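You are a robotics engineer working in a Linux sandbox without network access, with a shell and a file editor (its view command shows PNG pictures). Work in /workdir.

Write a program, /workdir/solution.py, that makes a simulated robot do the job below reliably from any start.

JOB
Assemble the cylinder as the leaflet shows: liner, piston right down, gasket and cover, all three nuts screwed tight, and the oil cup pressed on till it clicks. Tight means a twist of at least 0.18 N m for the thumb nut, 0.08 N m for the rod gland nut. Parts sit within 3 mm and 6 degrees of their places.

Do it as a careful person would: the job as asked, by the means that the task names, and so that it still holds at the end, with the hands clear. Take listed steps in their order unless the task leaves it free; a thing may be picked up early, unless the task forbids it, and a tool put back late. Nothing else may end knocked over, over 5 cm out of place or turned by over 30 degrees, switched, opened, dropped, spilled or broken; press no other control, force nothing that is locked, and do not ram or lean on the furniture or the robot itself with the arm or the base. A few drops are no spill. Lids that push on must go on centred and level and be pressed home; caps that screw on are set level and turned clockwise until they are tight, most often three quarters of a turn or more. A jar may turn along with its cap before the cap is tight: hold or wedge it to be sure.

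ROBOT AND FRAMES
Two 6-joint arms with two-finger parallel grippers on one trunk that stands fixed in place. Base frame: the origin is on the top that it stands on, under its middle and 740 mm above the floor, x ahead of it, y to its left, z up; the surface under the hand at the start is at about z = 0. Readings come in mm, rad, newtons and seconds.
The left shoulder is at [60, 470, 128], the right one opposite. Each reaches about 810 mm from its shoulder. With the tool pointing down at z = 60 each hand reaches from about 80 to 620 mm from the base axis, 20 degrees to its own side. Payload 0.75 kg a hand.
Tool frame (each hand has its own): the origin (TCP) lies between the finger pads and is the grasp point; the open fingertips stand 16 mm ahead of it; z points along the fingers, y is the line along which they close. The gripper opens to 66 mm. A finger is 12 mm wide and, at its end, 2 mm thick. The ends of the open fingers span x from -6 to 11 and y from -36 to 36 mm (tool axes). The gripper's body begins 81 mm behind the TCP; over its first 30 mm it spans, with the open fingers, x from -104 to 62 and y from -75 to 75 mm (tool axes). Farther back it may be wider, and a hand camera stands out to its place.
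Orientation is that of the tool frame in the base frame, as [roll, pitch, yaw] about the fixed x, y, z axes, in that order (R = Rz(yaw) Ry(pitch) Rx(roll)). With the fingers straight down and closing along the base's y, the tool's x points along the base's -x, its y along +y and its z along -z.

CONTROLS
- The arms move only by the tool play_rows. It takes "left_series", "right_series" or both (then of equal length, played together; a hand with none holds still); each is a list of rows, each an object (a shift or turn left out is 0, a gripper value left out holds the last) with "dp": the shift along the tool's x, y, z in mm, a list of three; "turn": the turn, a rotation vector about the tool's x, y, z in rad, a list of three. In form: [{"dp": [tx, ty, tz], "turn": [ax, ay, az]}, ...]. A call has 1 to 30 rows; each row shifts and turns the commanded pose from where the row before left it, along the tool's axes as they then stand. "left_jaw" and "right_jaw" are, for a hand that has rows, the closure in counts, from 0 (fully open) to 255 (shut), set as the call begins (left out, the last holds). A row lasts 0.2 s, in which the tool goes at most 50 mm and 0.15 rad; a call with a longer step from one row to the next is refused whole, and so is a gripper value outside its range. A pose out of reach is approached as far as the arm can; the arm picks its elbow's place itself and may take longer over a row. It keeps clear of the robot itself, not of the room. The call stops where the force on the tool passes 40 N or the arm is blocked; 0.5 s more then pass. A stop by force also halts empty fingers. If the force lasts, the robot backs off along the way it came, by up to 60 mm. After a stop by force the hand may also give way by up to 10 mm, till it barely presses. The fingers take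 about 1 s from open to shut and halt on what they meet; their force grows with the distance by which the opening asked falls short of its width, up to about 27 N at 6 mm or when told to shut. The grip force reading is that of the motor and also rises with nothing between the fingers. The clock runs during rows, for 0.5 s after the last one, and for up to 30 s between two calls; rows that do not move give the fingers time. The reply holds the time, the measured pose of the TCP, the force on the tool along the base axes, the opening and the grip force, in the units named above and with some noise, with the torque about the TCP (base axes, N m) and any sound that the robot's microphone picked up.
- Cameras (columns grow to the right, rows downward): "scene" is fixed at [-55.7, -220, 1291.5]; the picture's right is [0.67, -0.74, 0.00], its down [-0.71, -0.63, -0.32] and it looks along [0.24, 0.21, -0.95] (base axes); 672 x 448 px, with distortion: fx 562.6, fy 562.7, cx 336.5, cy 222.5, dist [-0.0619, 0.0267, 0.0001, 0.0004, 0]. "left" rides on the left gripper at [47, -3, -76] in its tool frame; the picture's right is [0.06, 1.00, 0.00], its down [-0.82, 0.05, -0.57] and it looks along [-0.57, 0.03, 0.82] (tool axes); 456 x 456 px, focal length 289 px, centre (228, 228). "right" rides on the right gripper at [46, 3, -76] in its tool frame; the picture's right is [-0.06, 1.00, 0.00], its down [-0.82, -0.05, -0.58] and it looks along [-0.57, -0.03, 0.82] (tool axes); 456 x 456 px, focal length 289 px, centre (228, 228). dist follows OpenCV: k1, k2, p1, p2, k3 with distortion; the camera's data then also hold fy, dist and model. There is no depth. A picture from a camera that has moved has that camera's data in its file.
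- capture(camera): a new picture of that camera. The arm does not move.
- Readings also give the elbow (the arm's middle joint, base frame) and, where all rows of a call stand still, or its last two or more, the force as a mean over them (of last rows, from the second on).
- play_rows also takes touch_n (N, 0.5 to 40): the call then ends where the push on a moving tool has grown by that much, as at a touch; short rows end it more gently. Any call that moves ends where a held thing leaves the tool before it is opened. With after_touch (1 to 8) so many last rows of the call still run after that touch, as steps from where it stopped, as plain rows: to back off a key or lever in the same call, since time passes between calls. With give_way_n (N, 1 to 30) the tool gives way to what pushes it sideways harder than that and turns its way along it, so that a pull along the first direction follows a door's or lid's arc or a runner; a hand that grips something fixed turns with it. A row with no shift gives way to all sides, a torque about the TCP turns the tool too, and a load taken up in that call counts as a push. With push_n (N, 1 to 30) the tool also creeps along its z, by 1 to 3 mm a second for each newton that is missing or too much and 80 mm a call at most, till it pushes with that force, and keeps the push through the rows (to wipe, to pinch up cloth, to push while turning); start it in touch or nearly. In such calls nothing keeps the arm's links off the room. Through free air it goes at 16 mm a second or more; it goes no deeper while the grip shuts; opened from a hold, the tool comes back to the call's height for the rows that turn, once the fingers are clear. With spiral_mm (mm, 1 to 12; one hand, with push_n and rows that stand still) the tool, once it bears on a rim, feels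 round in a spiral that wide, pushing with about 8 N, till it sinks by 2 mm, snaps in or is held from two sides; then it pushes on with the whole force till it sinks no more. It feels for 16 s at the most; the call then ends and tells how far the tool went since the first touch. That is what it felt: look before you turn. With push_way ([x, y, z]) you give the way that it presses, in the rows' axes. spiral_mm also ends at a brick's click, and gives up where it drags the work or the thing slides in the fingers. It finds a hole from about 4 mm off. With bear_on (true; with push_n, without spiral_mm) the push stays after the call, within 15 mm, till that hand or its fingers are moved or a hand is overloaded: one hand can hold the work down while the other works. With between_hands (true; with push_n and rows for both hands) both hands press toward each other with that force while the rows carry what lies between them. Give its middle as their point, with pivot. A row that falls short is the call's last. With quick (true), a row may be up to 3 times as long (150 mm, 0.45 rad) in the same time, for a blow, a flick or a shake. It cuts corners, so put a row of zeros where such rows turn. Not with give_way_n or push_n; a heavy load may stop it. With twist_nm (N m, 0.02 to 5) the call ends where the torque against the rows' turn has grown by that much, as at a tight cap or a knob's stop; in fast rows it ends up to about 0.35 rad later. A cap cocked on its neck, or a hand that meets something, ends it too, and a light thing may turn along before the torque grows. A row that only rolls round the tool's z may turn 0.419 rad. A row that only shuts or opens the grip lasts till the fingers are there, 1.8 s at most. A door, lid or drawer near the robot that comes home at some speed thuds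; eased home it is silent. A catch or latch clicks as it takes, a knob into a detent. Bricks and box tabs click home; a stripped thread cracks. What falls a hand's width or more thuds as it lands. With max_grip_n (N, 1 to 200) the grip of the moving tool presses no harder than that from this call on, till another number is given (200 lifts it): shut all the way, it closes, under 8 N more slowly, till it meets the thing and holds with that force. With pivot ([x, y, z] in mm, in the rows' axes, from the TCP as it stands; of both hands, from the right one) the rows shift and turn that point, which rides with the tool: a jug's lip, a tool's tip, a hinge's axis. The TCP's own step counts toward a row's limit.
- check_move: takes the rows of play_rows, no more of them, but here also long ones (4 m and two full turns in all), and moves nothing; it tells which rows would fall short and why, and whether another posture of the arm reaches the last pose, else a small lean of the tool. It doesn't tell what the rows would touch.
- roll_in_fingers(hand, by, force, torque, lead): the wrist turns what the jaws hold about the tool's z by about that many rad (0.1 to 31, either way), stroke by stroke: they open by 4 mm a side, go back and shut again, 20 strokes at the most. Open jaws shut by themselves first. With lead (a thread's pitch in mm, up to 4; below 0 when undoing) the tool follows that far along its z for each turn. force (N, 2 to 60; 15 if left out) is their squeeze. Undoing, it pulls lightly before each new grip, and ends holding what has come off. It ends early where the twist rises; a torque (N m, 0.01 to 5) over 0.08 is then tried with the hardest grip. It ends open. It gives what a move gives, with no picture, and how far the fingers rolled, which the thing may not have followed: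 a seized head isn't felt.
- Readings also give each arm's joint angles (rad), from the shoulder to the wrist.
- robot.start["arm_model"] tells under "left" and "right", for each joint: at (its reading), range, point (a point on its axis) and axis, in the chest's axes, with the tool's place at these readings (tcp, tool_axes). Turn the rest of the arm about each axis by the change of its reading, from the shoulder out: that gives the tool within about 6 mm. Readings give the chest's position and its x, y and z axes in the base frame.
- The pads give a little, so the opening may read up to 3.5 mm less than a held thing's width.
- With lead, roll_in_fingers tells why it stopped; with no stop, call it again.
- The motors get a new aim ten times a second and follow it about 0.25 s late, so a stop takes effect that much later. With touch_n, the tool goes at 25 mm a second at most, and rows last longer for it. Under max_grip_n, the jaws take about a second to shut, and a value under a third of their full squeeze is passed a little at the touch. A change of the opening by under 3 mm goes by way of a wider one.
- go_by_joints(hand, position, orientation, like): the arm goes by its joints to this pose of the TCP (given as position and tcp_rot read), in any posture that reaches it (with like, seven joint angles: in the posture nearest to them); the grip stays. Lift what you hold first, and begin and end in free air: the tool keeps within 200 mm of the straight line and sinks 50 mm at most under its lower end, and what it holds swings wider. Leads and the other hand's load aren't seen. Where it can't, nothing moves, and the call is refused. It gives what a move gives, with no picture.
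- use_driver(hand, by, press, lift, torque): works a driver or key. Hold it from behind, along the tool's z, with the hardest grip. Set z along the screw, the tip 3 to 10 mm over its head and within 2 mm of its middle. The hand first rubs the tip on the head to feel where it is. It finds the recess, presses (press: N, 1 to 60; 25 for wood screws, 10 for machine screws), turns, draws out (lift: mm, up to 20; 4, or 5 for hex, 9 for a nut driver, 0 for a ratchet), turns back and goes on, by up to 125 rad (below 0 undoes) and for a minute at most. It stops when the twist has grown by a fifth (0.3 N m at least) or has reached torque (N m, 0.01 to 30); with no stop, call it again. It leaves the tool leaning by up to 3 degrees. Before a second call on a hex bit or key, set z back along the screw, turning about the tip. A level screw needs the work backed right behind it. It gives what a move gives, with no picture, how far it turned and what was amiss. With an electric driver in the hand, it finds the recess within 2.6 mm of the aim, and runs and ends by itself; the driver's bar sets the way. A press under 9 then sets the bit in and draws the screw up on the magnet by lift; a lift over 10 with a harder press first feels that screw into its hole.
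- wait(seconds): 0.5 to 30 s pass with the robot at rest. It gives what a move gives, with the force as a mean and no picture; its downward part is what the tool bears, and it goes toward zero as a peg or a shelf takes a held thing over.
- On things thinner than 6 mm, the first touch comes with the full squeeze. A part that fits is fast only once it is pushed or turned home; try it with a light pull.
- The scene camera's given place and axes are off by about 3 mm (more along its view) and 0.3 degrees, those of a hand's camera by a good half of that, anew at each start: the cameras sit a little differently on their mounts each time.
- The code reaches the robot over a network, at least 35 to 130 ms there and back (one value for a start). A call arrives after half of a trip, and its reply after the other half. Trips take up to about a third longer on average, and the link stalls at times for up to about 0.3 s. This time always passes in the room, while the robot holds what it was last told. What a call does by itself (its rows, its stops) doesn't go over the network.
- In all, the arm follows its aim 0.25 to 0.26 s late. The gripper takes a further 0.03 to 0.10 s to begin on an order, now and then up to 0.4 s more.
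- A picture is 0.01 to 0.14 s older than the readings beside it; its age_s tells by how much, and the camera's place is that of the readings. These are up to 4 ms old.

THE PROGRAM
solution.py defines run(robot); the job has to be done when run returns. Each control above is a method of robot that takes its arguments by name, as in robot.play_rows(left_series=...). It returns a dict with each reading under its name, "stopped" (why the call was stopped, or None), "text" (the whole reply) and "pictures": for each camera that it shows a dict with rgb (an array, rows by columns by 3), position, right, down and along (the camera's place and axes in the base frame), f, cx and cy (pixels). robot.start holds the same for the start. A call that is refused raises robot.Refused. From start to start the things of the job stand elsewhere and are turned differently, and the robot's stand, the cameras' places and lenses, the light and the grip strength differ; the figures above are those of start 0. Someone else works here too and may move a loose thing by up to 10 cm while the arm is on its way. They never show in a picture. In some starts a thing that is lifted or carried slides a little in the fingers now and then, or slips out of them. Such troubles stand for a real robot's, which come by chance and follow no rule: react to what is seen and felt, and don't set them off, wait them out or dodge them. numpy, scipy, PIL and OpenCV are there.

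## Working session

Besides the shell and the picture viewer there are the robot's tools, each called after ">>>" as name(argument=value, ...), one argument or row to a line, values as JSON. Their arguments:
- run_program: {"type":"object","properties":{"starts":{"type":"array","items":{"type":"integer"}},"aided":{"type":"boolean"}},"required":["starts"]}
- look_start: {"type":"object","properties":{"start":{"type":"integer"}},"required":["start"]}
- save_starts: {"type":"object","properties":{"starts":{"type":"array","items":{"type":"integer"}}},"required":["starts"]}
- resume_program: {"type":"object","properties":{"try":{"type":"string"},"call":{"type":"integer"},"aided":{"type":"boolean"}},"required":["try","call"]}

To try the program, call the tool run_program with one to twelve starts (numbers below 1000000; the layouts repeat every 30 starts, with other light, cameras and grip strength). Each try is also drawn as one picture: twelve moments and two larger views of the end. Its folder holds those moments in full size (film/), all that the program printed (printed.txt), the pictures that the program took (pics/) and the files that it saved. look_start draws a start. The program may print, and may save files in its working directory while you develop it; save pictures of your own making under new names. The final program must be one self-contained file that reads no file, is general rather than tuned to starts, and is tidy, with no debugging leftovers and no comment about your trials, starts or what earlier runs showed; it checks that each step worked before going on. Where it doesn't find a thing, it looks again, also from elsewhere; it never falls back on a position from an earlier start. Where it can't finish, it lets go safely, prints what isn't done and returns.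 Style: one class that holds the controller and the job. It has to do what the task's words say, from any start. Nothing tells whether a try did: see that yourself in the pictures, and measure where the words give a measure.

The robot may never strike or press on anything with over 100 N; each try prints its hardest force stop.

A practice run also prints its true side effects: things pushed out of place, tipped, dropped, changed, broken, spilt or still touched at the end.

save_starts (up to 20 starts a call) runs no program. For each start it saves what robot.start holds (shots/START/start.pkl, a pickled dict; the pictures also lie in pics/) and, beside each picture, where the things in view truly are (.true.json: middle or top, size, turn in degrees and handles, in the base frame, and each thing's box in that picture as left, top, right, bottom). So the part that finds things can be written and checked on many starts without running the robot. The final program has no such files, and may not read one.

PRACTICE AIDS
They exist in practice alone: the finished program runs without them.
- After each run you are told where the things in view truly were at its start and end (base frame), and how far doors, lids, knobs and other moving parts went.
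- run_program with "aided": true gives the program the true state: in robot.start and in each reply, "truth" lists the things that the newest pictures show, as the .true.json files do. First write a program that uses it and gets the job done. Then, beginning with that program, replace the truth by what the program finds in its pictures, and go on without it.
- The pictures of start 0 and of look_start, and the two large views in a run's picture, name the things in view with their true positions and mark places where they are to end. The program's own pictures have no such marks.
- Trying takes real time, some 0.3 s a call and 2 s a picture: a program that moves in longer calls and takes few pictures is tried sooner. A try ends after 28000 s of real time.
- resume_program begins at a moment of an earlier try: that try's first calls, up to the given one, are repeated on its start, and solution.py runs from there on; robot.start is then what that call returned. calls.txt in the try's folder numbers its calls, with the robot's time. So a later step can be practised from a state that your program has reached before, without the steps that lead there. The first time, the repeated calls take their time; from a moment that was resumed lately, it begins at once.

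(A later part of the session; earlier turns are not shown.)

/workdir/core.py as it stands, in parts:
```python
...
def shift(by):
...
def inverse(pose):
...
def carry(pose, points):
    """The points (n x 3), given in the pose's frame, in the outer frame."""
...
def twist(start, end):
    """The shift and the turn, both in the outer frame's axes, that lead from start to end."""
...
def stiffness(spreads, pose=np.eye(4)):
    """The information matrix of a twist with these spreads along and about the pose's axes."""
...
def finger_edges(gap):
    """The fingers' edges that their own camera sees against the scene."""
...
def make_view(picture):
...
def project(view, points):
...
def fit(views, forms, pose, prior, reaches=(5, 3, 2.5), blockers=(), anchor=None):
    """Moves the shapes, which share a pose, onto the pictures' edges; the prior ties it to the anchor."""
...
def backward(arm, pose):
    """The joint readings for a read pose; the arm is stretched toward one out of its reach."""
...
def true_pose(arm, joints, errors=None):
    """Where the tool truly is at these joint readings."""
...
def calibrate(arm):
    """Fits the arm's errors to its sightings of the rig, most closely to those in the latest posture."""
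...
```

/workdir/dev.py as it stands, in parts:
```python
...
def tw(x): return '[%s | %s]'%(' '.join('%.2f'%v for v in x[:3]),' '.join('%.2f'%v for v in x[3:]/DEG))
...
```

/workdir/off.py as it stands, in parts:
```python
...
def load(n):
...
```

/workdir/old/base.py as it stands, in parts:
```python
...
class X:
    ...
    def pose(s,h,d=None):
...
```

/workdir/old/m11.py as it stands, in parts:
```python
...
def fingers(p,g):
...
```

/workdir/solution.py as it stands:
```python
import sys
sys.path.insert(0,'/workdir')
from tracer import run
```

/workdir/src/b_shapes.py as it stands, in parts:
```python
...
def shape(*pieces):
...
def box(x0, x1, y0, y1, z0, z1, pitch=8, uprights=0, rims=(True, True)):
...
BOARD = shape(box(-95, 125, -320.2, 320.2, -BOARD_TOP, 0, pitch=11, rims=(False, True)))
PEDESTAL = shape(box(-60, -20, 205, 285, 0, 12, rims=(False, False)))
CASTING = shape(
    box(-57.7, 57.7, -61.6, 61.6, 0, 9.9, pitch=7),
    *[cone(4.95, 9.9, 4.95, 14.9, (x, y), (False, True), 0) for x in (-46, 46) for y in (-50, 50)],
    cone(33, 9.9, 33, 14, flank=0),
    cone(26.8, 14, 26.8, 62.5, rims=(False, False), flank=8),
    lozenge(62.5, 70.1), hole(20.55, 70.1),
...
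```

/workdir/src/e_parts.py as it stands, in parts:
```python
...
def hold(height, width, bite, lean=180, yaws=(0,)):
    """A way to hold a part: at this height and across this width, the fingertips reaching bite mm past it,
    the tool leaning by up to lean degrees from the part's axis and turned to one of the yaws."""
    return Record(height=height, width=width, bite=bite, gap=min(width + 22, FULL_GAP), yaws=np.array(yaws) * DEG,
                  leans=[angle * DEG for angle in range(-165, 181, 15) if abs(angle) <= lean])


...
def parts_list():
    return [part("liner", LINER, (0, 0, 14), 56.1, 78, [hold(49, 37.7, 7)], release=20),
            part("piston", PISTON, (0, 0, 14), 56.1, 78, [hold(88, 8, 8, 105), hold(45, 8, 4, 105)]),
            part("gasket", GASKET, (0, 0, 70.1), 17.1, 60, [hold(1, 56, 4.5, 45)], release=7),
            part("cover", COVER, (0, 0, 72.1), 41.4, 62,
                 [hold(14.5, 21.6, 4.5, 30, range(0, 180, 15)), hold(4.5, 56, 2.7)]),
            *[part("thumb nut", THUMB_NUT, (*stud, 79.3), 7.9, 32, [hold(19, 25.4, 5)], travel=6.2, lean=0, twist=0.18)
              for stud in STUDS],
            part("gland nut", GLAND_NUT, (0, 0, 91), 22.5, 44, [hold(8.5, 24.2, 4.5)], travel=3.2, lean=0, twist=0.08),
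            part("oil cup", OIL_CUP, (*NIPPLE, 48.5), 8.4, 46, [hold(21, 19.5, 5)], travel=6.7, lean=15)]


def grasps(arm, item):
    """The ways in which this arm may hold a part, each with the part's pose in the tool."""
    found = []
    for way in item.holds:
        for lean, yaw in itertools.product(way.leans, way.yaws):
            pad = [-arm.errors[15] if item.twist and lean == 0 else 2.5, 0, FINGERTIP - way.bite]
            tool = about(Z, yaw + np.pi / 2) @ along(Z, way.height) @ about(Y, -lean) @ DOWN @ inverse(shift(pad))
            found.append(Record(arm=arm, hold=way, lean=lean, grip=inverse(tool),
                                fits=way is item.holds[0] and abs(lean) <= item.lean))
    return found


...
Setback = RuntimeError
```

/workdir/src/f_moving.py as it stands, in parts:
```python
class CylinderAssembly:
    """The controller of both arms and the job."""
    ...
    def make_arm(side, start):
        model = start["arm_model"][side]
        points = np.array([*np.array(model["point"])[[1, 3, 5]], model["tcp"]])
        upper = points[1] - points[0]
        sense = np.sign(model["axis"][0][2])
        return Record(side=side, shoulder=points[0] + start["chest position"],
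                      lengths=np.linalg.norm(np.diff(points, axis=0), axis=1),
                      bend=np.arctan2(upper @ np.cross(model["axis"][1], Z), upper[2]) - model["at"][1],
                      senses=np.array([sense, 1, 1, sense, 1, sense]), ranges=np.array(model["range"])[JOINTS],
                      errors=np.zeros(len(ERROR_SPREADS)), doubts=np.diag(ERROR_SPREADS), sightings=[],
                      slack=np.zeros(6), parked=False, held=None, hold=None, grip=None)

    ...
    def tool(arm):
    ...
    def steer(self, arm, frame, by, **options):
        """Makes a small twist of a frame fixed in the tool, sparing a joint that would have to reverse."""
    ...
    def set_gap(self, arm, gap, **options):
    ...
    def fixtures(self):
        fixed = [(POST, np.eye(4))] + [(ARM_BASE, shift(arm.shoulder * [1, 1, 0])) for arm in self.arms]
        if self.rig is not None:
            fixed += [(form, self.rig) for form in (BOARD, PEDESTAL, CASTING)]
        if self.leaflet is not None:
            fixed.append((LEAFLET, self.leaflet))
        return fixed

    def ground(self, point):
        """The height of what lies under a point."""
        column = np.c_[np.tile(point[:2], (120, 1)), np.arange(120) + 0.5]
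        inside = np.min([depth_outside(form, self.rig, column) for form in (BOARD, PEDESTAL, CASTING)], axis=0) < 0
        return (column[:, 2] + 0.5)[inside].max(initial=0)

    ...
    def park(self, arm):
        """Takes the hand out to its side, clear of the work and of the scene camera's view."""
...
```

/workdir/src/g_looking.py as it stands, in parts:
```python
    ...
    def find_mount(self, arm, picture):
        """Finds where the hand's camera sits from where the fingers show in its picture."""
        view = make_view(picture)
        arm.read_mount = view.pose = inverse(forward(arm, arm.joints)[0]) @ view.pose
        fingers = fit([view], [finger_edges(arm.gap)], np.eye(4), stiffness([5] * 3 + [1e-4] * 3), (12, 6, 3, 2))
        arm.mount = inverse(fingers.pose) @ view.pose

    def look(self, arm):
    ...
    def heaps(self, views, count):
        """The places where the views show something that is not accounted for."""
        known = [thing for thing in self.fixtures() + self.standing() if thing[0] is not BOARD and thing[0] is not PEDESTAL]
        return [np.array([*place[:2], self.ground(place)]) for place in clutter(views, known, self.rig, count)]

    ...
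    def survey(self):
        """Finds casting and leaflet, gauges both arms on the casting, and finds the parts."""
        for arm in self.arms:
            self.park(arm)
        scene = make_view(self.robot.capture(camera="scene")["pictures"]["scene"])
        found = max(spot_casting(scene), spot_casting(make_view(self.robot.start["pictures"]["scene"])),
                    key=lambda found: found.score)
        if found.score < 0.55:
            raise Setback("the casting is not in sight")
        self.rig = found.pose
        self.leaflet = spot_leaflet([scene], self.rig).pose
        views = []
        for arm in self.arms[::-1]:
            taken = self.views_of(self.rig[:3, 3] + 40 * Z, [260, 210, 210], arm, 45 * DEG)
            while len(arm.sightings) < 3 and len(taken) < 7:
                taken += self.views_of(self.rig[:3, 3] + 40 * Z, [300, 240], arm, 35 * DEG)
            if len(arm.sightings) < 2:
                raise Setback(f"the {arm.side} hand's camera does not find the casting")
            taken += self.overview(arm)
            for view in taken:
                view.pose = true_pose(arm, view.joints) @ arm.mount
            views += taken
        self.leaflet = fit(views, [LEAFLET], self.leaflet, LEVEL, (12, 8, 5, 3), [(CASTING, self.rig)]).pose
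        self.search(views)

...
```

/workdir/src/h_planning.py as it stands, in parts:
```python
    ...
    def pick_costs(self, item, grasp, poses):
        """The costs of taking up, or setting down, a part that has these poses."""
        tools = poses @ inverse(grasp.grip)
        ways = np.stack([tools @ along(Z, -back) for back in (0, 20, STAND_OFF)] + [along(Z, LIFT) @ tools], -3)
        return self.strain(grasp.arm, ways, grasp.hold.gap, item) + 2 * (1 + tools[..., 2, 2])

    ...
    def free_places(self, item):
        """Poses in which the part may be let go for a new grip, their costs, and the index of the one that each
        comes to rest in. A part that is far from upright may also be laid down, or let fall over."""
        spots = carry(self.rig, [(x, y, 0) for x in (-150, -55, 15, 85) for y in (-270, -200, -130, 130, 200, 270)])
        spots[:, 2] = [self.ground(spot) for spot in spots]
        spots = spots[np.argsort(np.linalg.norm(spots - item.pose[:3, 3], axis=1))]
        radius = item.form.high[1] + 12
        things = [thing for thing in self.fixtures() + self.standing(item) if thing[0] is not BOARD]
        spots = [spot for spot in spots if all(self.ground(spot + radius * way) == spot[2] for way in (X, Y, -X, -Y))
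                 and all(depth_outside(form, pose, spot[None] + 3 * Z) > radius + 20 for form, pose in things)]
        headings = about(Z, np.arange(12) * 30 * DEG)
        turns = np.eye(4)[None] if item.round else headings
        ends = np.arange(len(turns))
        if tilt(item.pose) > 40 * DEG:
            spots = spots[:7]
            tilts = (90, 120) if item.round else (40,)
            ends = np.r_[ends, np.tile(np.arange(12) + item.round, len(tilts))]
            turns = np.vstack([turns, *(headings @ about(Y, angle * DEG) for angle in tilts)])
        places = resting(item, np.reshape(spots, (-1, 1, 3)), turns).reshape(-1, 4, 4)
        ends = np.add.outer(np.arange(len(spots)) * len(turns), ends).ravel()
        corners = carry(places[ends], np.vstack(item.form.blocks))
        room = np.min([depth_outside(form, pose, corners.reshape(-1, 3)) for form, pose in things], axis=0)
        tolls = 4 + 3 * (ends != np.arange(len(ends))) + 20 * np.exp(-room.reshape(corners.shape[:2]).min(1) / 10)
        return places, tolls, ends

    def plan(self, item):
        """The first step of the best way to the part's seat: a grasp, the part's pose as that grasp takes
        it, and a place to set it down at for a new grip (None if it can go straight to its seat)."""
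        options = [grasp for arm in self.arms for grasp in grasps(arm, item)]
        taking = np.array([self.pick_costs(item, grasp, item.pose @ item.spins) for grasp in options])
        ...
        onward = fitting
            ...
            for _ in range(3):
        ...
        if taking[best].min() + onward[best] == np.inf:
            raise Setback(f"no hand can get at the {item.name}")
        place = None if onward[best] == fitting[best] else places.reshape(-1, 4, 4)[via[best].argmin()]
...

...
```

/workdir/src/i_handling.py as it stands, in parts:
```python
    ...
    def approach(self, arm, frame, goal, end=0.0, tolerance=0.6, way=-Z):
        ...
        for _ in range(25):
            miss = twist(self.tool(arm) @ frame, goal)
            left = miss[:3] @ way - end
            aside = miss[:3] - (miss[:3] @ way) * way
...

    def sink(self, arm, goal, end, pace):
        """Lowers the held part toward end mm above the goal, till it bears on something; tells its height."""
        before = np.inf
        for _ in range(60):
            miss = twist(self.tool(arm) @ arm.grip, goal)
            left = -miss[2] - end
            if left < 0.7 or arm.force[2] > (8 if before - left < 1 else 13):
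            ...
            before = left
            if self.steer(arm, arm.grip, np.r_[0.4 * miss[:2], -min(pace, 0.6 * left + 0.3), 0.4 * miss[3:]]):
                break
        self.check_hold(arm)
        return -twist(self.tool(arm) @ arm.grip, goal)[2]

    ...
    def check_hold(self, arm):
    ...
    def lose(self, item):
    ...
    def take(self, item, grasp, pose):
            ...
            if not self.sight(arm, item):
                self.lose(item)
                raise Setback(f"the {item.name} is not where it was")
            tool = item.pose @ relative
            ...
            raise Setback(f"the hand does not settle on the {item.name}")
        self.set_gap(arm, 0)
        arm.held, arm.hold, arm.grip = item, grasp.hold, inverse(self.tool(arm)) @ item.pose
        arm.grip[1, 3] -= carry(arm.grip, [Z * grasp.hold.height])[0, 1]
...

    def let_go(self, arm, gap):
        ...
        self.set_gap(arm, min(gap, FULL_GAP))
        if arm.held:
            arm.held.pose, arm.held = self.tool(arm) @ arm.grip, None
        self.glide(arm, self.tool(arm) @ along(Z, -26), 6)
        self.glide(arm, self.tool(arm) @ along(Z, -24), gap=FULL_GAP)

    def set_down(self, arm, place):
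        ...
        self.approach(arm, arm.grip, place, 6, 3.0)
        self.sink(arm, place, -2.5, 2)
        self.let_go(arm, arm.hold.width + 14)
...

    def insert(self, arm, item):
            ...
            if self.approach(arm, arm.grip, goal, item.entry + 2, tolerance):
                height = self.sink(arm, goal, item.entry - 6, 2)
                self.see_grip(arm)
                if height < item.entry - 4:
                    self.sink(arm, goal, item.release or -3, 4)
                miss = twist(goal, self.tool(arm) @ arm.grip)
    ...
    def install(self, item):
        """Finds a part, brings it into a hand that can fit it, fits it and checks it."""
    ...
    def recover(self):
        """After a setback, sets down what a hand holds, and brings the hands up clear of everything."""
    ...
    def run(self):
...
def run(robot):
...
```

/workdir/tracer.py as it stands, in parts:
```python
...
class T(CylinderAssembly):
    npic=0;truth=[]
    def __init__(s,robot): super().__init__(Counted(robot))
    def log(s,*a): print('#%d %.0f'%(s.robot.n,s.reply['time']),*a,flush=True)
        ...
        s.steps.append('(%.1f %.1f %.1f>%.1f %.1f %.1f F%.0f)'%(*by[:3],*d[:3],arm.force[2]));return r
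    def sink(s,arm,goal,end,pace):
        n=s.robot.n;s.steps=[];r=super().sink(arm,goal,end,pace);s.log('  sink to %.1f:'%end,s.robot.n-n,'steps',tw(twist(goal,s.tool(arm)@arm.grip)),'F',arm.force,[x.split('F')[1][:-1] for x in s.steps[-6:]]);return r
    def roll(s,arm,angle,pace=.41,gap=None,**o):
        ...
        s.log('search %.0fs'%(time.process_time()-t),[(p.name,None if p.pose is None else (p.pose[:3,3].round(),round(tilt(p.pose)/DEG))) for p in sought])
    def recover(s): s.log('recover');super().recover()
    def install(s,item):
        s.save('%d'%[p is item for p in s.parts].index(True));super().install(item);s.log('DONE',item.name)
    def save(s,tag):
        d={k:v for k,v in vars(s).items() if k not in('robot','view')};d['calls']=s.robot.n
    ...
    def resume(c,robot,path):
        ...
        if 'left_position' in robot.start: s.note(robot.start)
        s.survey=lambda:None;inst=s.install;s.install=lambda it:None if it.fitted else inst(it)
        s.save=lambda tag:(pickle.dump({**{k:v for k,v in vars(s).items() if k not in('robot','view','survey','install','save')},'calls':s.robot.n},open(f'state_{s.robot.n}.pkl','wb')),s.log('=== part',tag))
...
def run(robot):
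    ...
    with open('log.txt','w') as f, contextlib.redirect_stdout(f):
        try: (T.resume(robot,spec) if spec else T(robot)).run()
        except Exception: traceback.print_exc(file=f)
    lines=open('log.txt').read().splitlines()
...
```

View /workdir/v/m.png

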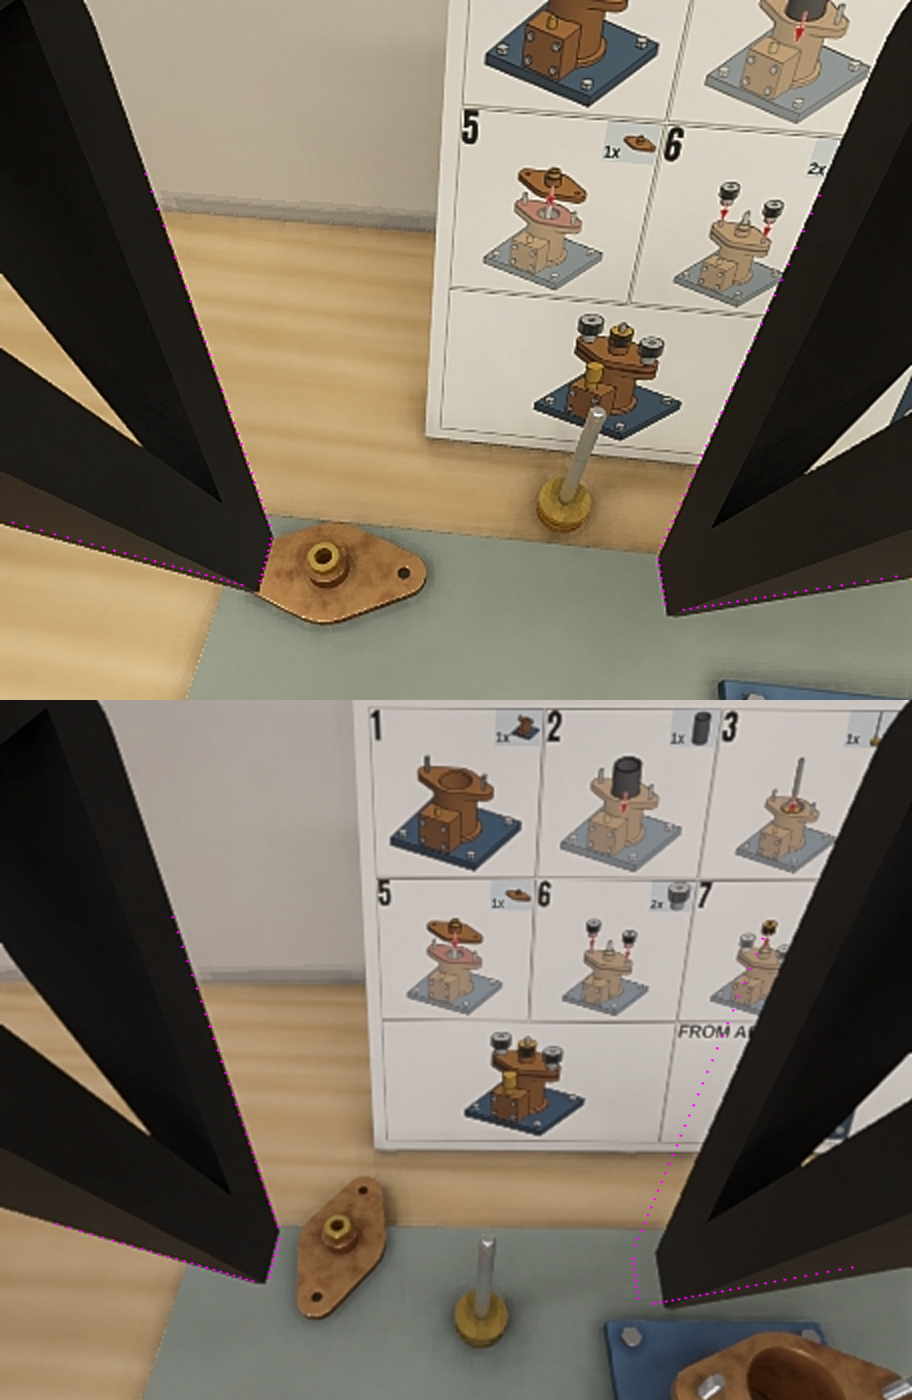

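```bash
cd /workdir; cat > ed.py <<'EOF'
def sub(p,*pairs):
    p='/workdir/'+p;s=open(p).read()
    for a,b in pairs:
        assert s.count(a)==1,(p,a,s.count(a))
        s=s.replace(a,b)
    open(p,'w').write(s)
EOF
python3 - <<'EOF'
from ed import sub
sub('src/g_looking.py',("""        fingers = fit([view], [finger_edges(arm.gap)], np.eye(4), stiffness([5] * 3 + [1e-4] * 3), (12, 6, 3, 2))
        arm.mount = inverse(fingers.pose) @ view.pose
""","""        fingers = max((fit([view], [finger_edges(arm.gap)], shift(start), stiffness([5] * 3 + [1e-4] * 3), (9, 5, 3, 2))
                       for start in itertools.product((-4, -2, 0, 2, 4), (-2, 0, 2), (-3, 0, 3))), key=evidence)
        if fingers.score > arm.mount_score:
            arm.mount, arm.mount_score = inverse(fingers.pose) @ view.pose, fingers.score
"""),("""        for arm in self.arms:
            self.park(arm)
        scene""","""        for arm in self.arms:
            self.park(arm)
            if arm.mount_score < 0.85:
                self.find_mount(arm, self.robot.capture(camera=arm.side)["pictures"][arm.side])
        scene"""))
sub('src/f_moving.py',("slack=np.zeros(6), parked=False,","slack=np.zeros(6), mount_score=-1.0, parked=False,"))
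EOF
python3 build.py; cat > t10.py <<'EOF'
from off import *
t=time.time();D=[]
for n in range(30):
    st=pickle.load(open(f'shots/{n}/start.pkl','rb'));j=CylinderAssembly(Record(start=st))
    D+=[[*(a.mount[:3,3]-a.read_mount[:3,3]),a.mount_score] for a in j.arms]
D=np.array(D);print(D.mean(0),D.std(0),D.min(0),D.max(0),np.sort(D[:,3])[:8],time.time()-t)
EOF
python3 t10.py; cat > t11.py <<'EOF'
from tracer import *
import glob
# blocks under the gasket: views after it was taken
R='runs/024_start2';d=pickle.load(open(R+'/state_227.pkl','rb'));v=d
print(sorted(glob.glob(R+'/pics/*left.png'))[-8:])
arm=d['arms'][0];views=[]
for f in sorted(glob.glob(R+'/pics/*left.png'))[-4:]:
    m=json.load(open(f[:-3]+'json'));m['rgb']=cv2.imread(f)[...,::-1].copy();w=make_view(m)
    w.pose=true_pose(arm,backward(arm,w.pose@inverse(arm.read_mount)))@arm.mount;views.append(w)
ims=[]
for w in views:
    g=np.stack(np.meshgrid(np.arange(-100,0,.25),np.arange(195,295,.25),12),-1)[:,:,0]
    sp=project(w,carry(d['rig'],g.reshape(-1,3))).reshape(400,400,2).astype(np.float32);im=cv2.remap(w.rgb[...,::-1].copy(),sp,None,cv2.INTER_LINEAR)
    for k in range(0,400,40): im[k,::4]=255;im[::4,k]=255
    ims.append(im)
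cv2.imwrite('v/m.png',np.hstack(ims))
EOF
python3 t11.py
```

```text
[-0.89 -0.03 -0.07  0.94] [1.77 1.32 1.93 0.01] [-5.52 -2.86 -4.28  0.88] [2.47 2.55 4.57 0.95] [0.88 0.91 0.91 0.91 0.92 0.93 0.93 0.93] 51.21628165245056
['runs/024_start2/pics/221_left.png', 'runs/024_start2/pics/223_left.png', 'runs/024_start2/pics/226_left.png', 'runs/024_start2/pics/233_left.png', 'runs/024_start2/pics/246_left.png', 'runs/024_start2/pics/248_left.png', 'runs/024_start2/pics/251_left.png', 'runs/024_start2/pics/253_left.png']
```

View /workdir/v/m.png

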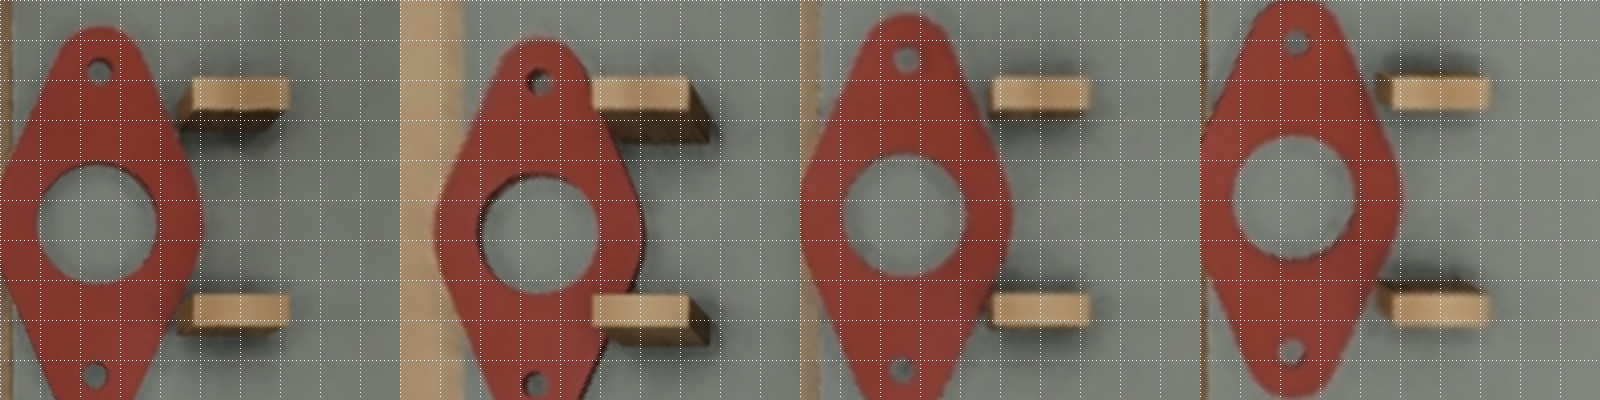

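```bash
cd /workdir; python3 - <<'EOF'
from ed import sub
sub('src/b_shapes.py',("PEDESTAL = shape(box(-60, -20, 205, 285, 0, 12, rims=(False, False)))",
"""GASKET_REST = shape(box(-52, -28, 214, 276, 0, 12))
REST_BLOCKS = shape(box(-52, -28, 214, 222, 0, 12), box(-52, -28, 268, 276, 0, 12))"""))
sub('src/f_moving.py',("for form in (BOARD, PEDESTAL, CASTING)]\n","for form in (BOARD, REST_BLOCKS, CASTING)]\n"),("for form in (BOARD, PEDESTAL, CASTING)], axis=0)","for form in (BOARD, GASKET_REST, CASTING)], axis=0)"))
sub('src/g_looking.py',(" if thing[0] is not BOARD and thing[0] is not PEDESTAL]"," if thing[0] is not BOARD]"))
sub('src/e_parts.py',("[hold(1, 56, 4.5, 45)], release=7","[hold(1, 56, 5, 45), hold(1, 56, -2, 15)], release=7.5"),
("fits=way is item.holds[0] and abs(lean) <= item.lean","fits=way.height == item.holds[0].height and abs(lean) <= item.lean"),
('''    the tool leaning by up to lean degrees from the part's axis and turned to one of the yaws."""''','''    the tool leaning by up to lean degrees from the part's axis and turned to one of the yaws. With a bite
    below 0 the fingertips go on from there till they feel the ground."""'''))
sub('src/h_planning.py',("+ 2 * (1 + tools[..., 2, 2])","+ 2 * (1 + tools[..., 2, 2]) + 3 * (grasp.hold.bite < 0)"),
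("""            raise Setback(f"no hand can get at""","""            self.lose(item)
            raise Setback(f"no hand can get at"""))
sub('src/i_handling.py',
('''    def sink(self, arm, goal, end, pace):
        """Lowers the held part toward end mm above the goal, till it bears on something; tells its height."""''',
'''    def sink(self, arm, frame, goal, end, pace):
        """Lowers a frame fixed in the tool toward end mm above the goal, till the hand or what it holds bears
        on something; tells the height."""'''),
("            miss = twist(self.tool(arm) @ arm.grip, goal)\n            left = -miss[2] - end","            miss = twist(self.tool(arm) @ frame, goal)\n            left = -miss[2] - end"),
("if self.steer(arm, arm.grip, np.r_[0.4","if self.steer(arm, frame, np.r_[0.4"),
("""        self.check_hold(arm)
        return -twist(self.tool(arm) @ arm.grip, goal)[2]""","""        if arm.held:
            self.check_hold(arm)
        return -twist(self.tool(arm) @ frame, goal)[2]"""),
("self.sink(arm, place, -2.5, 2)","self.sink(arm, arm.grip, place, -2.5, 2)"),
("self.sink(arm, goal, item.entry - 6, 2)","self.sink(arm, arm.grip, goal, item.entry - 6, 2)"),
("self.sink(arm, goal, item.release or -3, 4)","self.sink(arm, arm.grip, goal, item.release or -3, 4)"),
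("""        self.set_gap(arm, 0)
        arm.held, arm.hold""","""        if grasp.hold.bite < 0:
            self.sink(arm, pads, tool @ pads, -7, 1.2)
        self.set_gap(arm, 0)
        arm.held, arm.hold"""))
sub('tracer.py',("def sink(s,arm,goal,end,pace):","def sink(s,arm,frame,goal,end,pace):"),("super().sink(arm,goal,end,pace)","super().sink(arm,frame,goal,end,pace)"),("tw(twist(goal,s.tool(arm)@arm.grip))","tw(twist(goal,s.tool(arm)@frame))"),
("    def recover(s)","    def set_gap(s,arm,gap,**o):\n        super().set_gap(arm,gap,**o)\n        if gap==0 and abs(arm.gap-25)>2: s.log('  shut',arm.gap)\n    def recover(s)"))
EOF
python3 build.py; python3 - <<'EOF'
from tracer import *
d=pickle.load(open('runs/024_start2/state_227.pkl','rb'));j=CylinderAssembly(Record(start=pickle.load(open('shots/2/start.pkl','rb'))))
for a,b in zip(d['arms'],j.arms):
    print(a.mount[:3,3],b.mount[:3,3]);a.mount=b.mount;a.mount_score=1;calibrate(a);calibrate(a);print(a.errors[15:18])
pickle.dump(d,open('data/s2_227.pkl','wb'))
EOF
echo /workdir/data/s2_227.pkl > resume.txt; sed -i "s/        s.survey=lambda:None;/        s.survey=lambda:None;stop=os.environ.get('X');/" tracer.py; cat >> tracer.py <<'EOF'
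EOF
python3 - <<'EOF'
from ed import sub
sub('tracer.py',("stop=os.environ.get('X');",""),
("        try: (T.resume(robot,spec) if spec else T(robot)).run()","        try:\n            j=T.resume(robot,spec.split()[0]) if spec else T(robot)\n            if len(spec.split())>1: j.last=int(spec.split()[1])\n            j.run()"),
("super().install(item);s.log('DONE',item.name)","super().install(item);s.log('DONE',item.name)\n        if item is s.parts[s.last] and s.last<7: raise KeyboardInterrupt"),
("    npic=0;truth=[]","    npic=0;truth=[];last=7"),("        except Exception:","        except KeyboardInterrupt: print('stopped early\\n')\n        except Exception:"))
EOF
echo "/workdir/data/s2_227.pkl 2" > resume.txt
```

```text
[ 46.3   -2.88 -81.89] [ 43.77  -0.82 -75.72]
[ 1.45 -1.09 -0.41]
[ 47.08   3.4  -77.04] [ 47.08   3.4  -77.04]
[ 0.06  0.24 -0.45]
```

>>> resume_program(
  try="024_start2",
  call=227,
  aided=true,
)

```text
start 2: the program ran to its end; ended at 409 s after 61 calls; force stops 0; side effects: none; picture: runs/025_start2/film.png
truly, at the start (base frame, mm): cylinder liner middle [290.0, 155.0, 37.0], turned -88.0 degrees; piston middle [393.0, 154.0, 59.0], turned 49.0 degrees; cover gasket middle [295.0, 265.0, 22.0], turned -90.0 degrees; cylinder cover middle [445.0, 242.0, 22.0], turned -14.0 degrees; thumb nut middle [319.0, -124.0, 22.0], turned 131.0 degrees; thumb nut middle [295.0, -243.0, 22.0], turned 165.0 degrees; rod gland nut middle [492.0, -108.0, 8.0], turned -105.0 degrees; oil cup middle [346.0, -227.0, 25.0], turned 57.0 degrees; cylinder casting middle [335.0, 20.0, 53.0], turned -90.0 degrees; cylinder board middle [350.0, 20.0, 11.0], turned -90.0 degrees; leaflet middle [625.0, 20.0, 133.0], turned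 -90.0 degrees
truly, at the end (base frame, mm): cylinder liner middle [335.0, 20.0, 51.0], turned -86.0 degrees; piston middle [334.0, 20.0, 73.0], turned 37.0 degrees; cover gasket middle [335.0, 20.0, 80.0], turned -90.0 degrees; cylinder cover middle [445.0, 242.0, 22.0], turned -14.0 degrees; thumb nut middle [319.0, -124.0, 22.0], turned 131.0 degrees; thumb nut middle [295.0, -243.0, 22.0], turned 165.0 degrees; rod gland nut middle [492.0, -108.0, 8.0], turned -105.0 degrees; oil cup middle [346.0, -227.0, 25.0], turned 57.0 degrees; cylinder casting middle [335.0, 20.0, 53.0], turned -90.0 degrees; cylinder board middle [350.0, 20.0, 11.0], turned -90.0 degrees; leaflet middle [625.0, 20.0, 133.0], turned -90.0 degrees
Setback: the gasket is not where it was.
stopped early
```

```bash
cd /workdir; cut -c1-180 runs/025_start2/log.txt; rm resume.txt
```

```text
#227 329 === part 2
#227 329 plan gasket left 1 0 tilt 0 None 1s
#229 335   sight False ['0.07/122', '0.13/126'] g0.78/313 [0.00 0.00 0.00 | 0.00 0.00 0.00] vs truth [-34.3   1.5 -12. ] T0/0 d24
Setback: the gasket is not where it was.
#229 335 recover
#233 340 === part 2
#233 340 find again gasket [261.61 268.56   9.  ]
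#241 358 search 3s [('gasket', (array([295., 267.,  21.]), 0))]
#241 358 plan gasket left 1 0 tilt 0 None 1s
#243 364   sight True ['0.91/124'] g0.81/320 [-0.29 0.16 0.20 | 0.00 -0.00 0.00] vs truth [-1.4  0.2  0.2] T0/0 d25
#249 370   approach 16 True 5 steps [0.57 0.63 0.48 | -0.03 0.10 -0.21] F [-0.5  0.8  3.3]
#250 370   sight True ['0.89/118'] g0.82/166 [-0.06 -0.08 0.10 | 0.01 -0.00 -0.05] vs truth [-1.4  0.1  0.3] T0/0 d26
#257 377   approach 0 True 7 steps [0.44 0.06 -0.36 | 0.03 -0.28 0.23] F [ 0.9 -1.   3.1]
#258 379   shut 54.5
#260 381   grip 0.88/110 g0.81/185 [2.23 0.06 -0.11 | 0.32 0.20 0.03] gap 54.5 vs truth [-0.7 -0.1  0.1] T1/1 d27
#262 385   grip 0.86/110 g0.80/111 [0.02 0.01 0.13 | 0.07 0.11 -0.02] gap 54.5 vs truth [ 0.2 -0.4  0.4] T0/0 d28
#270 393   approach 28.1 True 8 steps [-0.26 0.52 -0.49 | 1.23 0.73 -0.20] F [ 3.  -4.3  2.7]
#271 393   grip 0.90/110 g0.78/104 [0.02 0.02 -0.18 | 0.06 -0.05 0.07] gap 54.5 vs truth [-0.4  0.5  0.7] T1/1 d29
#276 398   approach 19.1 True 5 steps [0.48 0.30 0.25 | 1.16 0.57 -0.06] F [-1.1  2.5  0.9]
#278 400   sink to 11.1: 2 steps [-0.38 1.47 10.40 | 1.43 0.82 0.00] F [ 6.4 -8.5  2.3] ['3', '2']
#279 400   grip 0.85/110 g0.77/126 [-0.06 -0.02 -0.07 | -0.11 -0.82 0.01] gap 54.5 vs truth [-0.5 -0.2  0.3] T1/1 d30
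#284 404   sink to 7.5: 5 steps [0.32 1.41 4.58 | 0.61 0.19 0.09] F [ 3.4 -4.9  4.5] ['1', '3', '3', '0', '4']
#288 409   sight True ['0.88/112'] g0.83/218 [0.16 -0.11 0.38 | 0.77 -0.95 0.07] vs truth [ 0.1 -0.1  0.5] T1/0 d31
#288 409 DONE gasket
stopped early
```

```bash
cd /workdir; sed -i "1a import os;os.environ['OMP_NUM_THREADS']=os.environ['OPENBLAS_NUM_THREADS']='1'" solution.py; cat solution.py; (for i in $(seq 1 20); do sleep 120; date; free -m | head -2; uptime; done > /tmp/top.txt 2>&1 &)
```

```text
import sys
import os;os.environ['OMP_NUM_THREADS']=os.environ['OPENBLAS_NUM_THREADS']='1'
sys.path.insert(0,'/workdir')
from tracer import run
```

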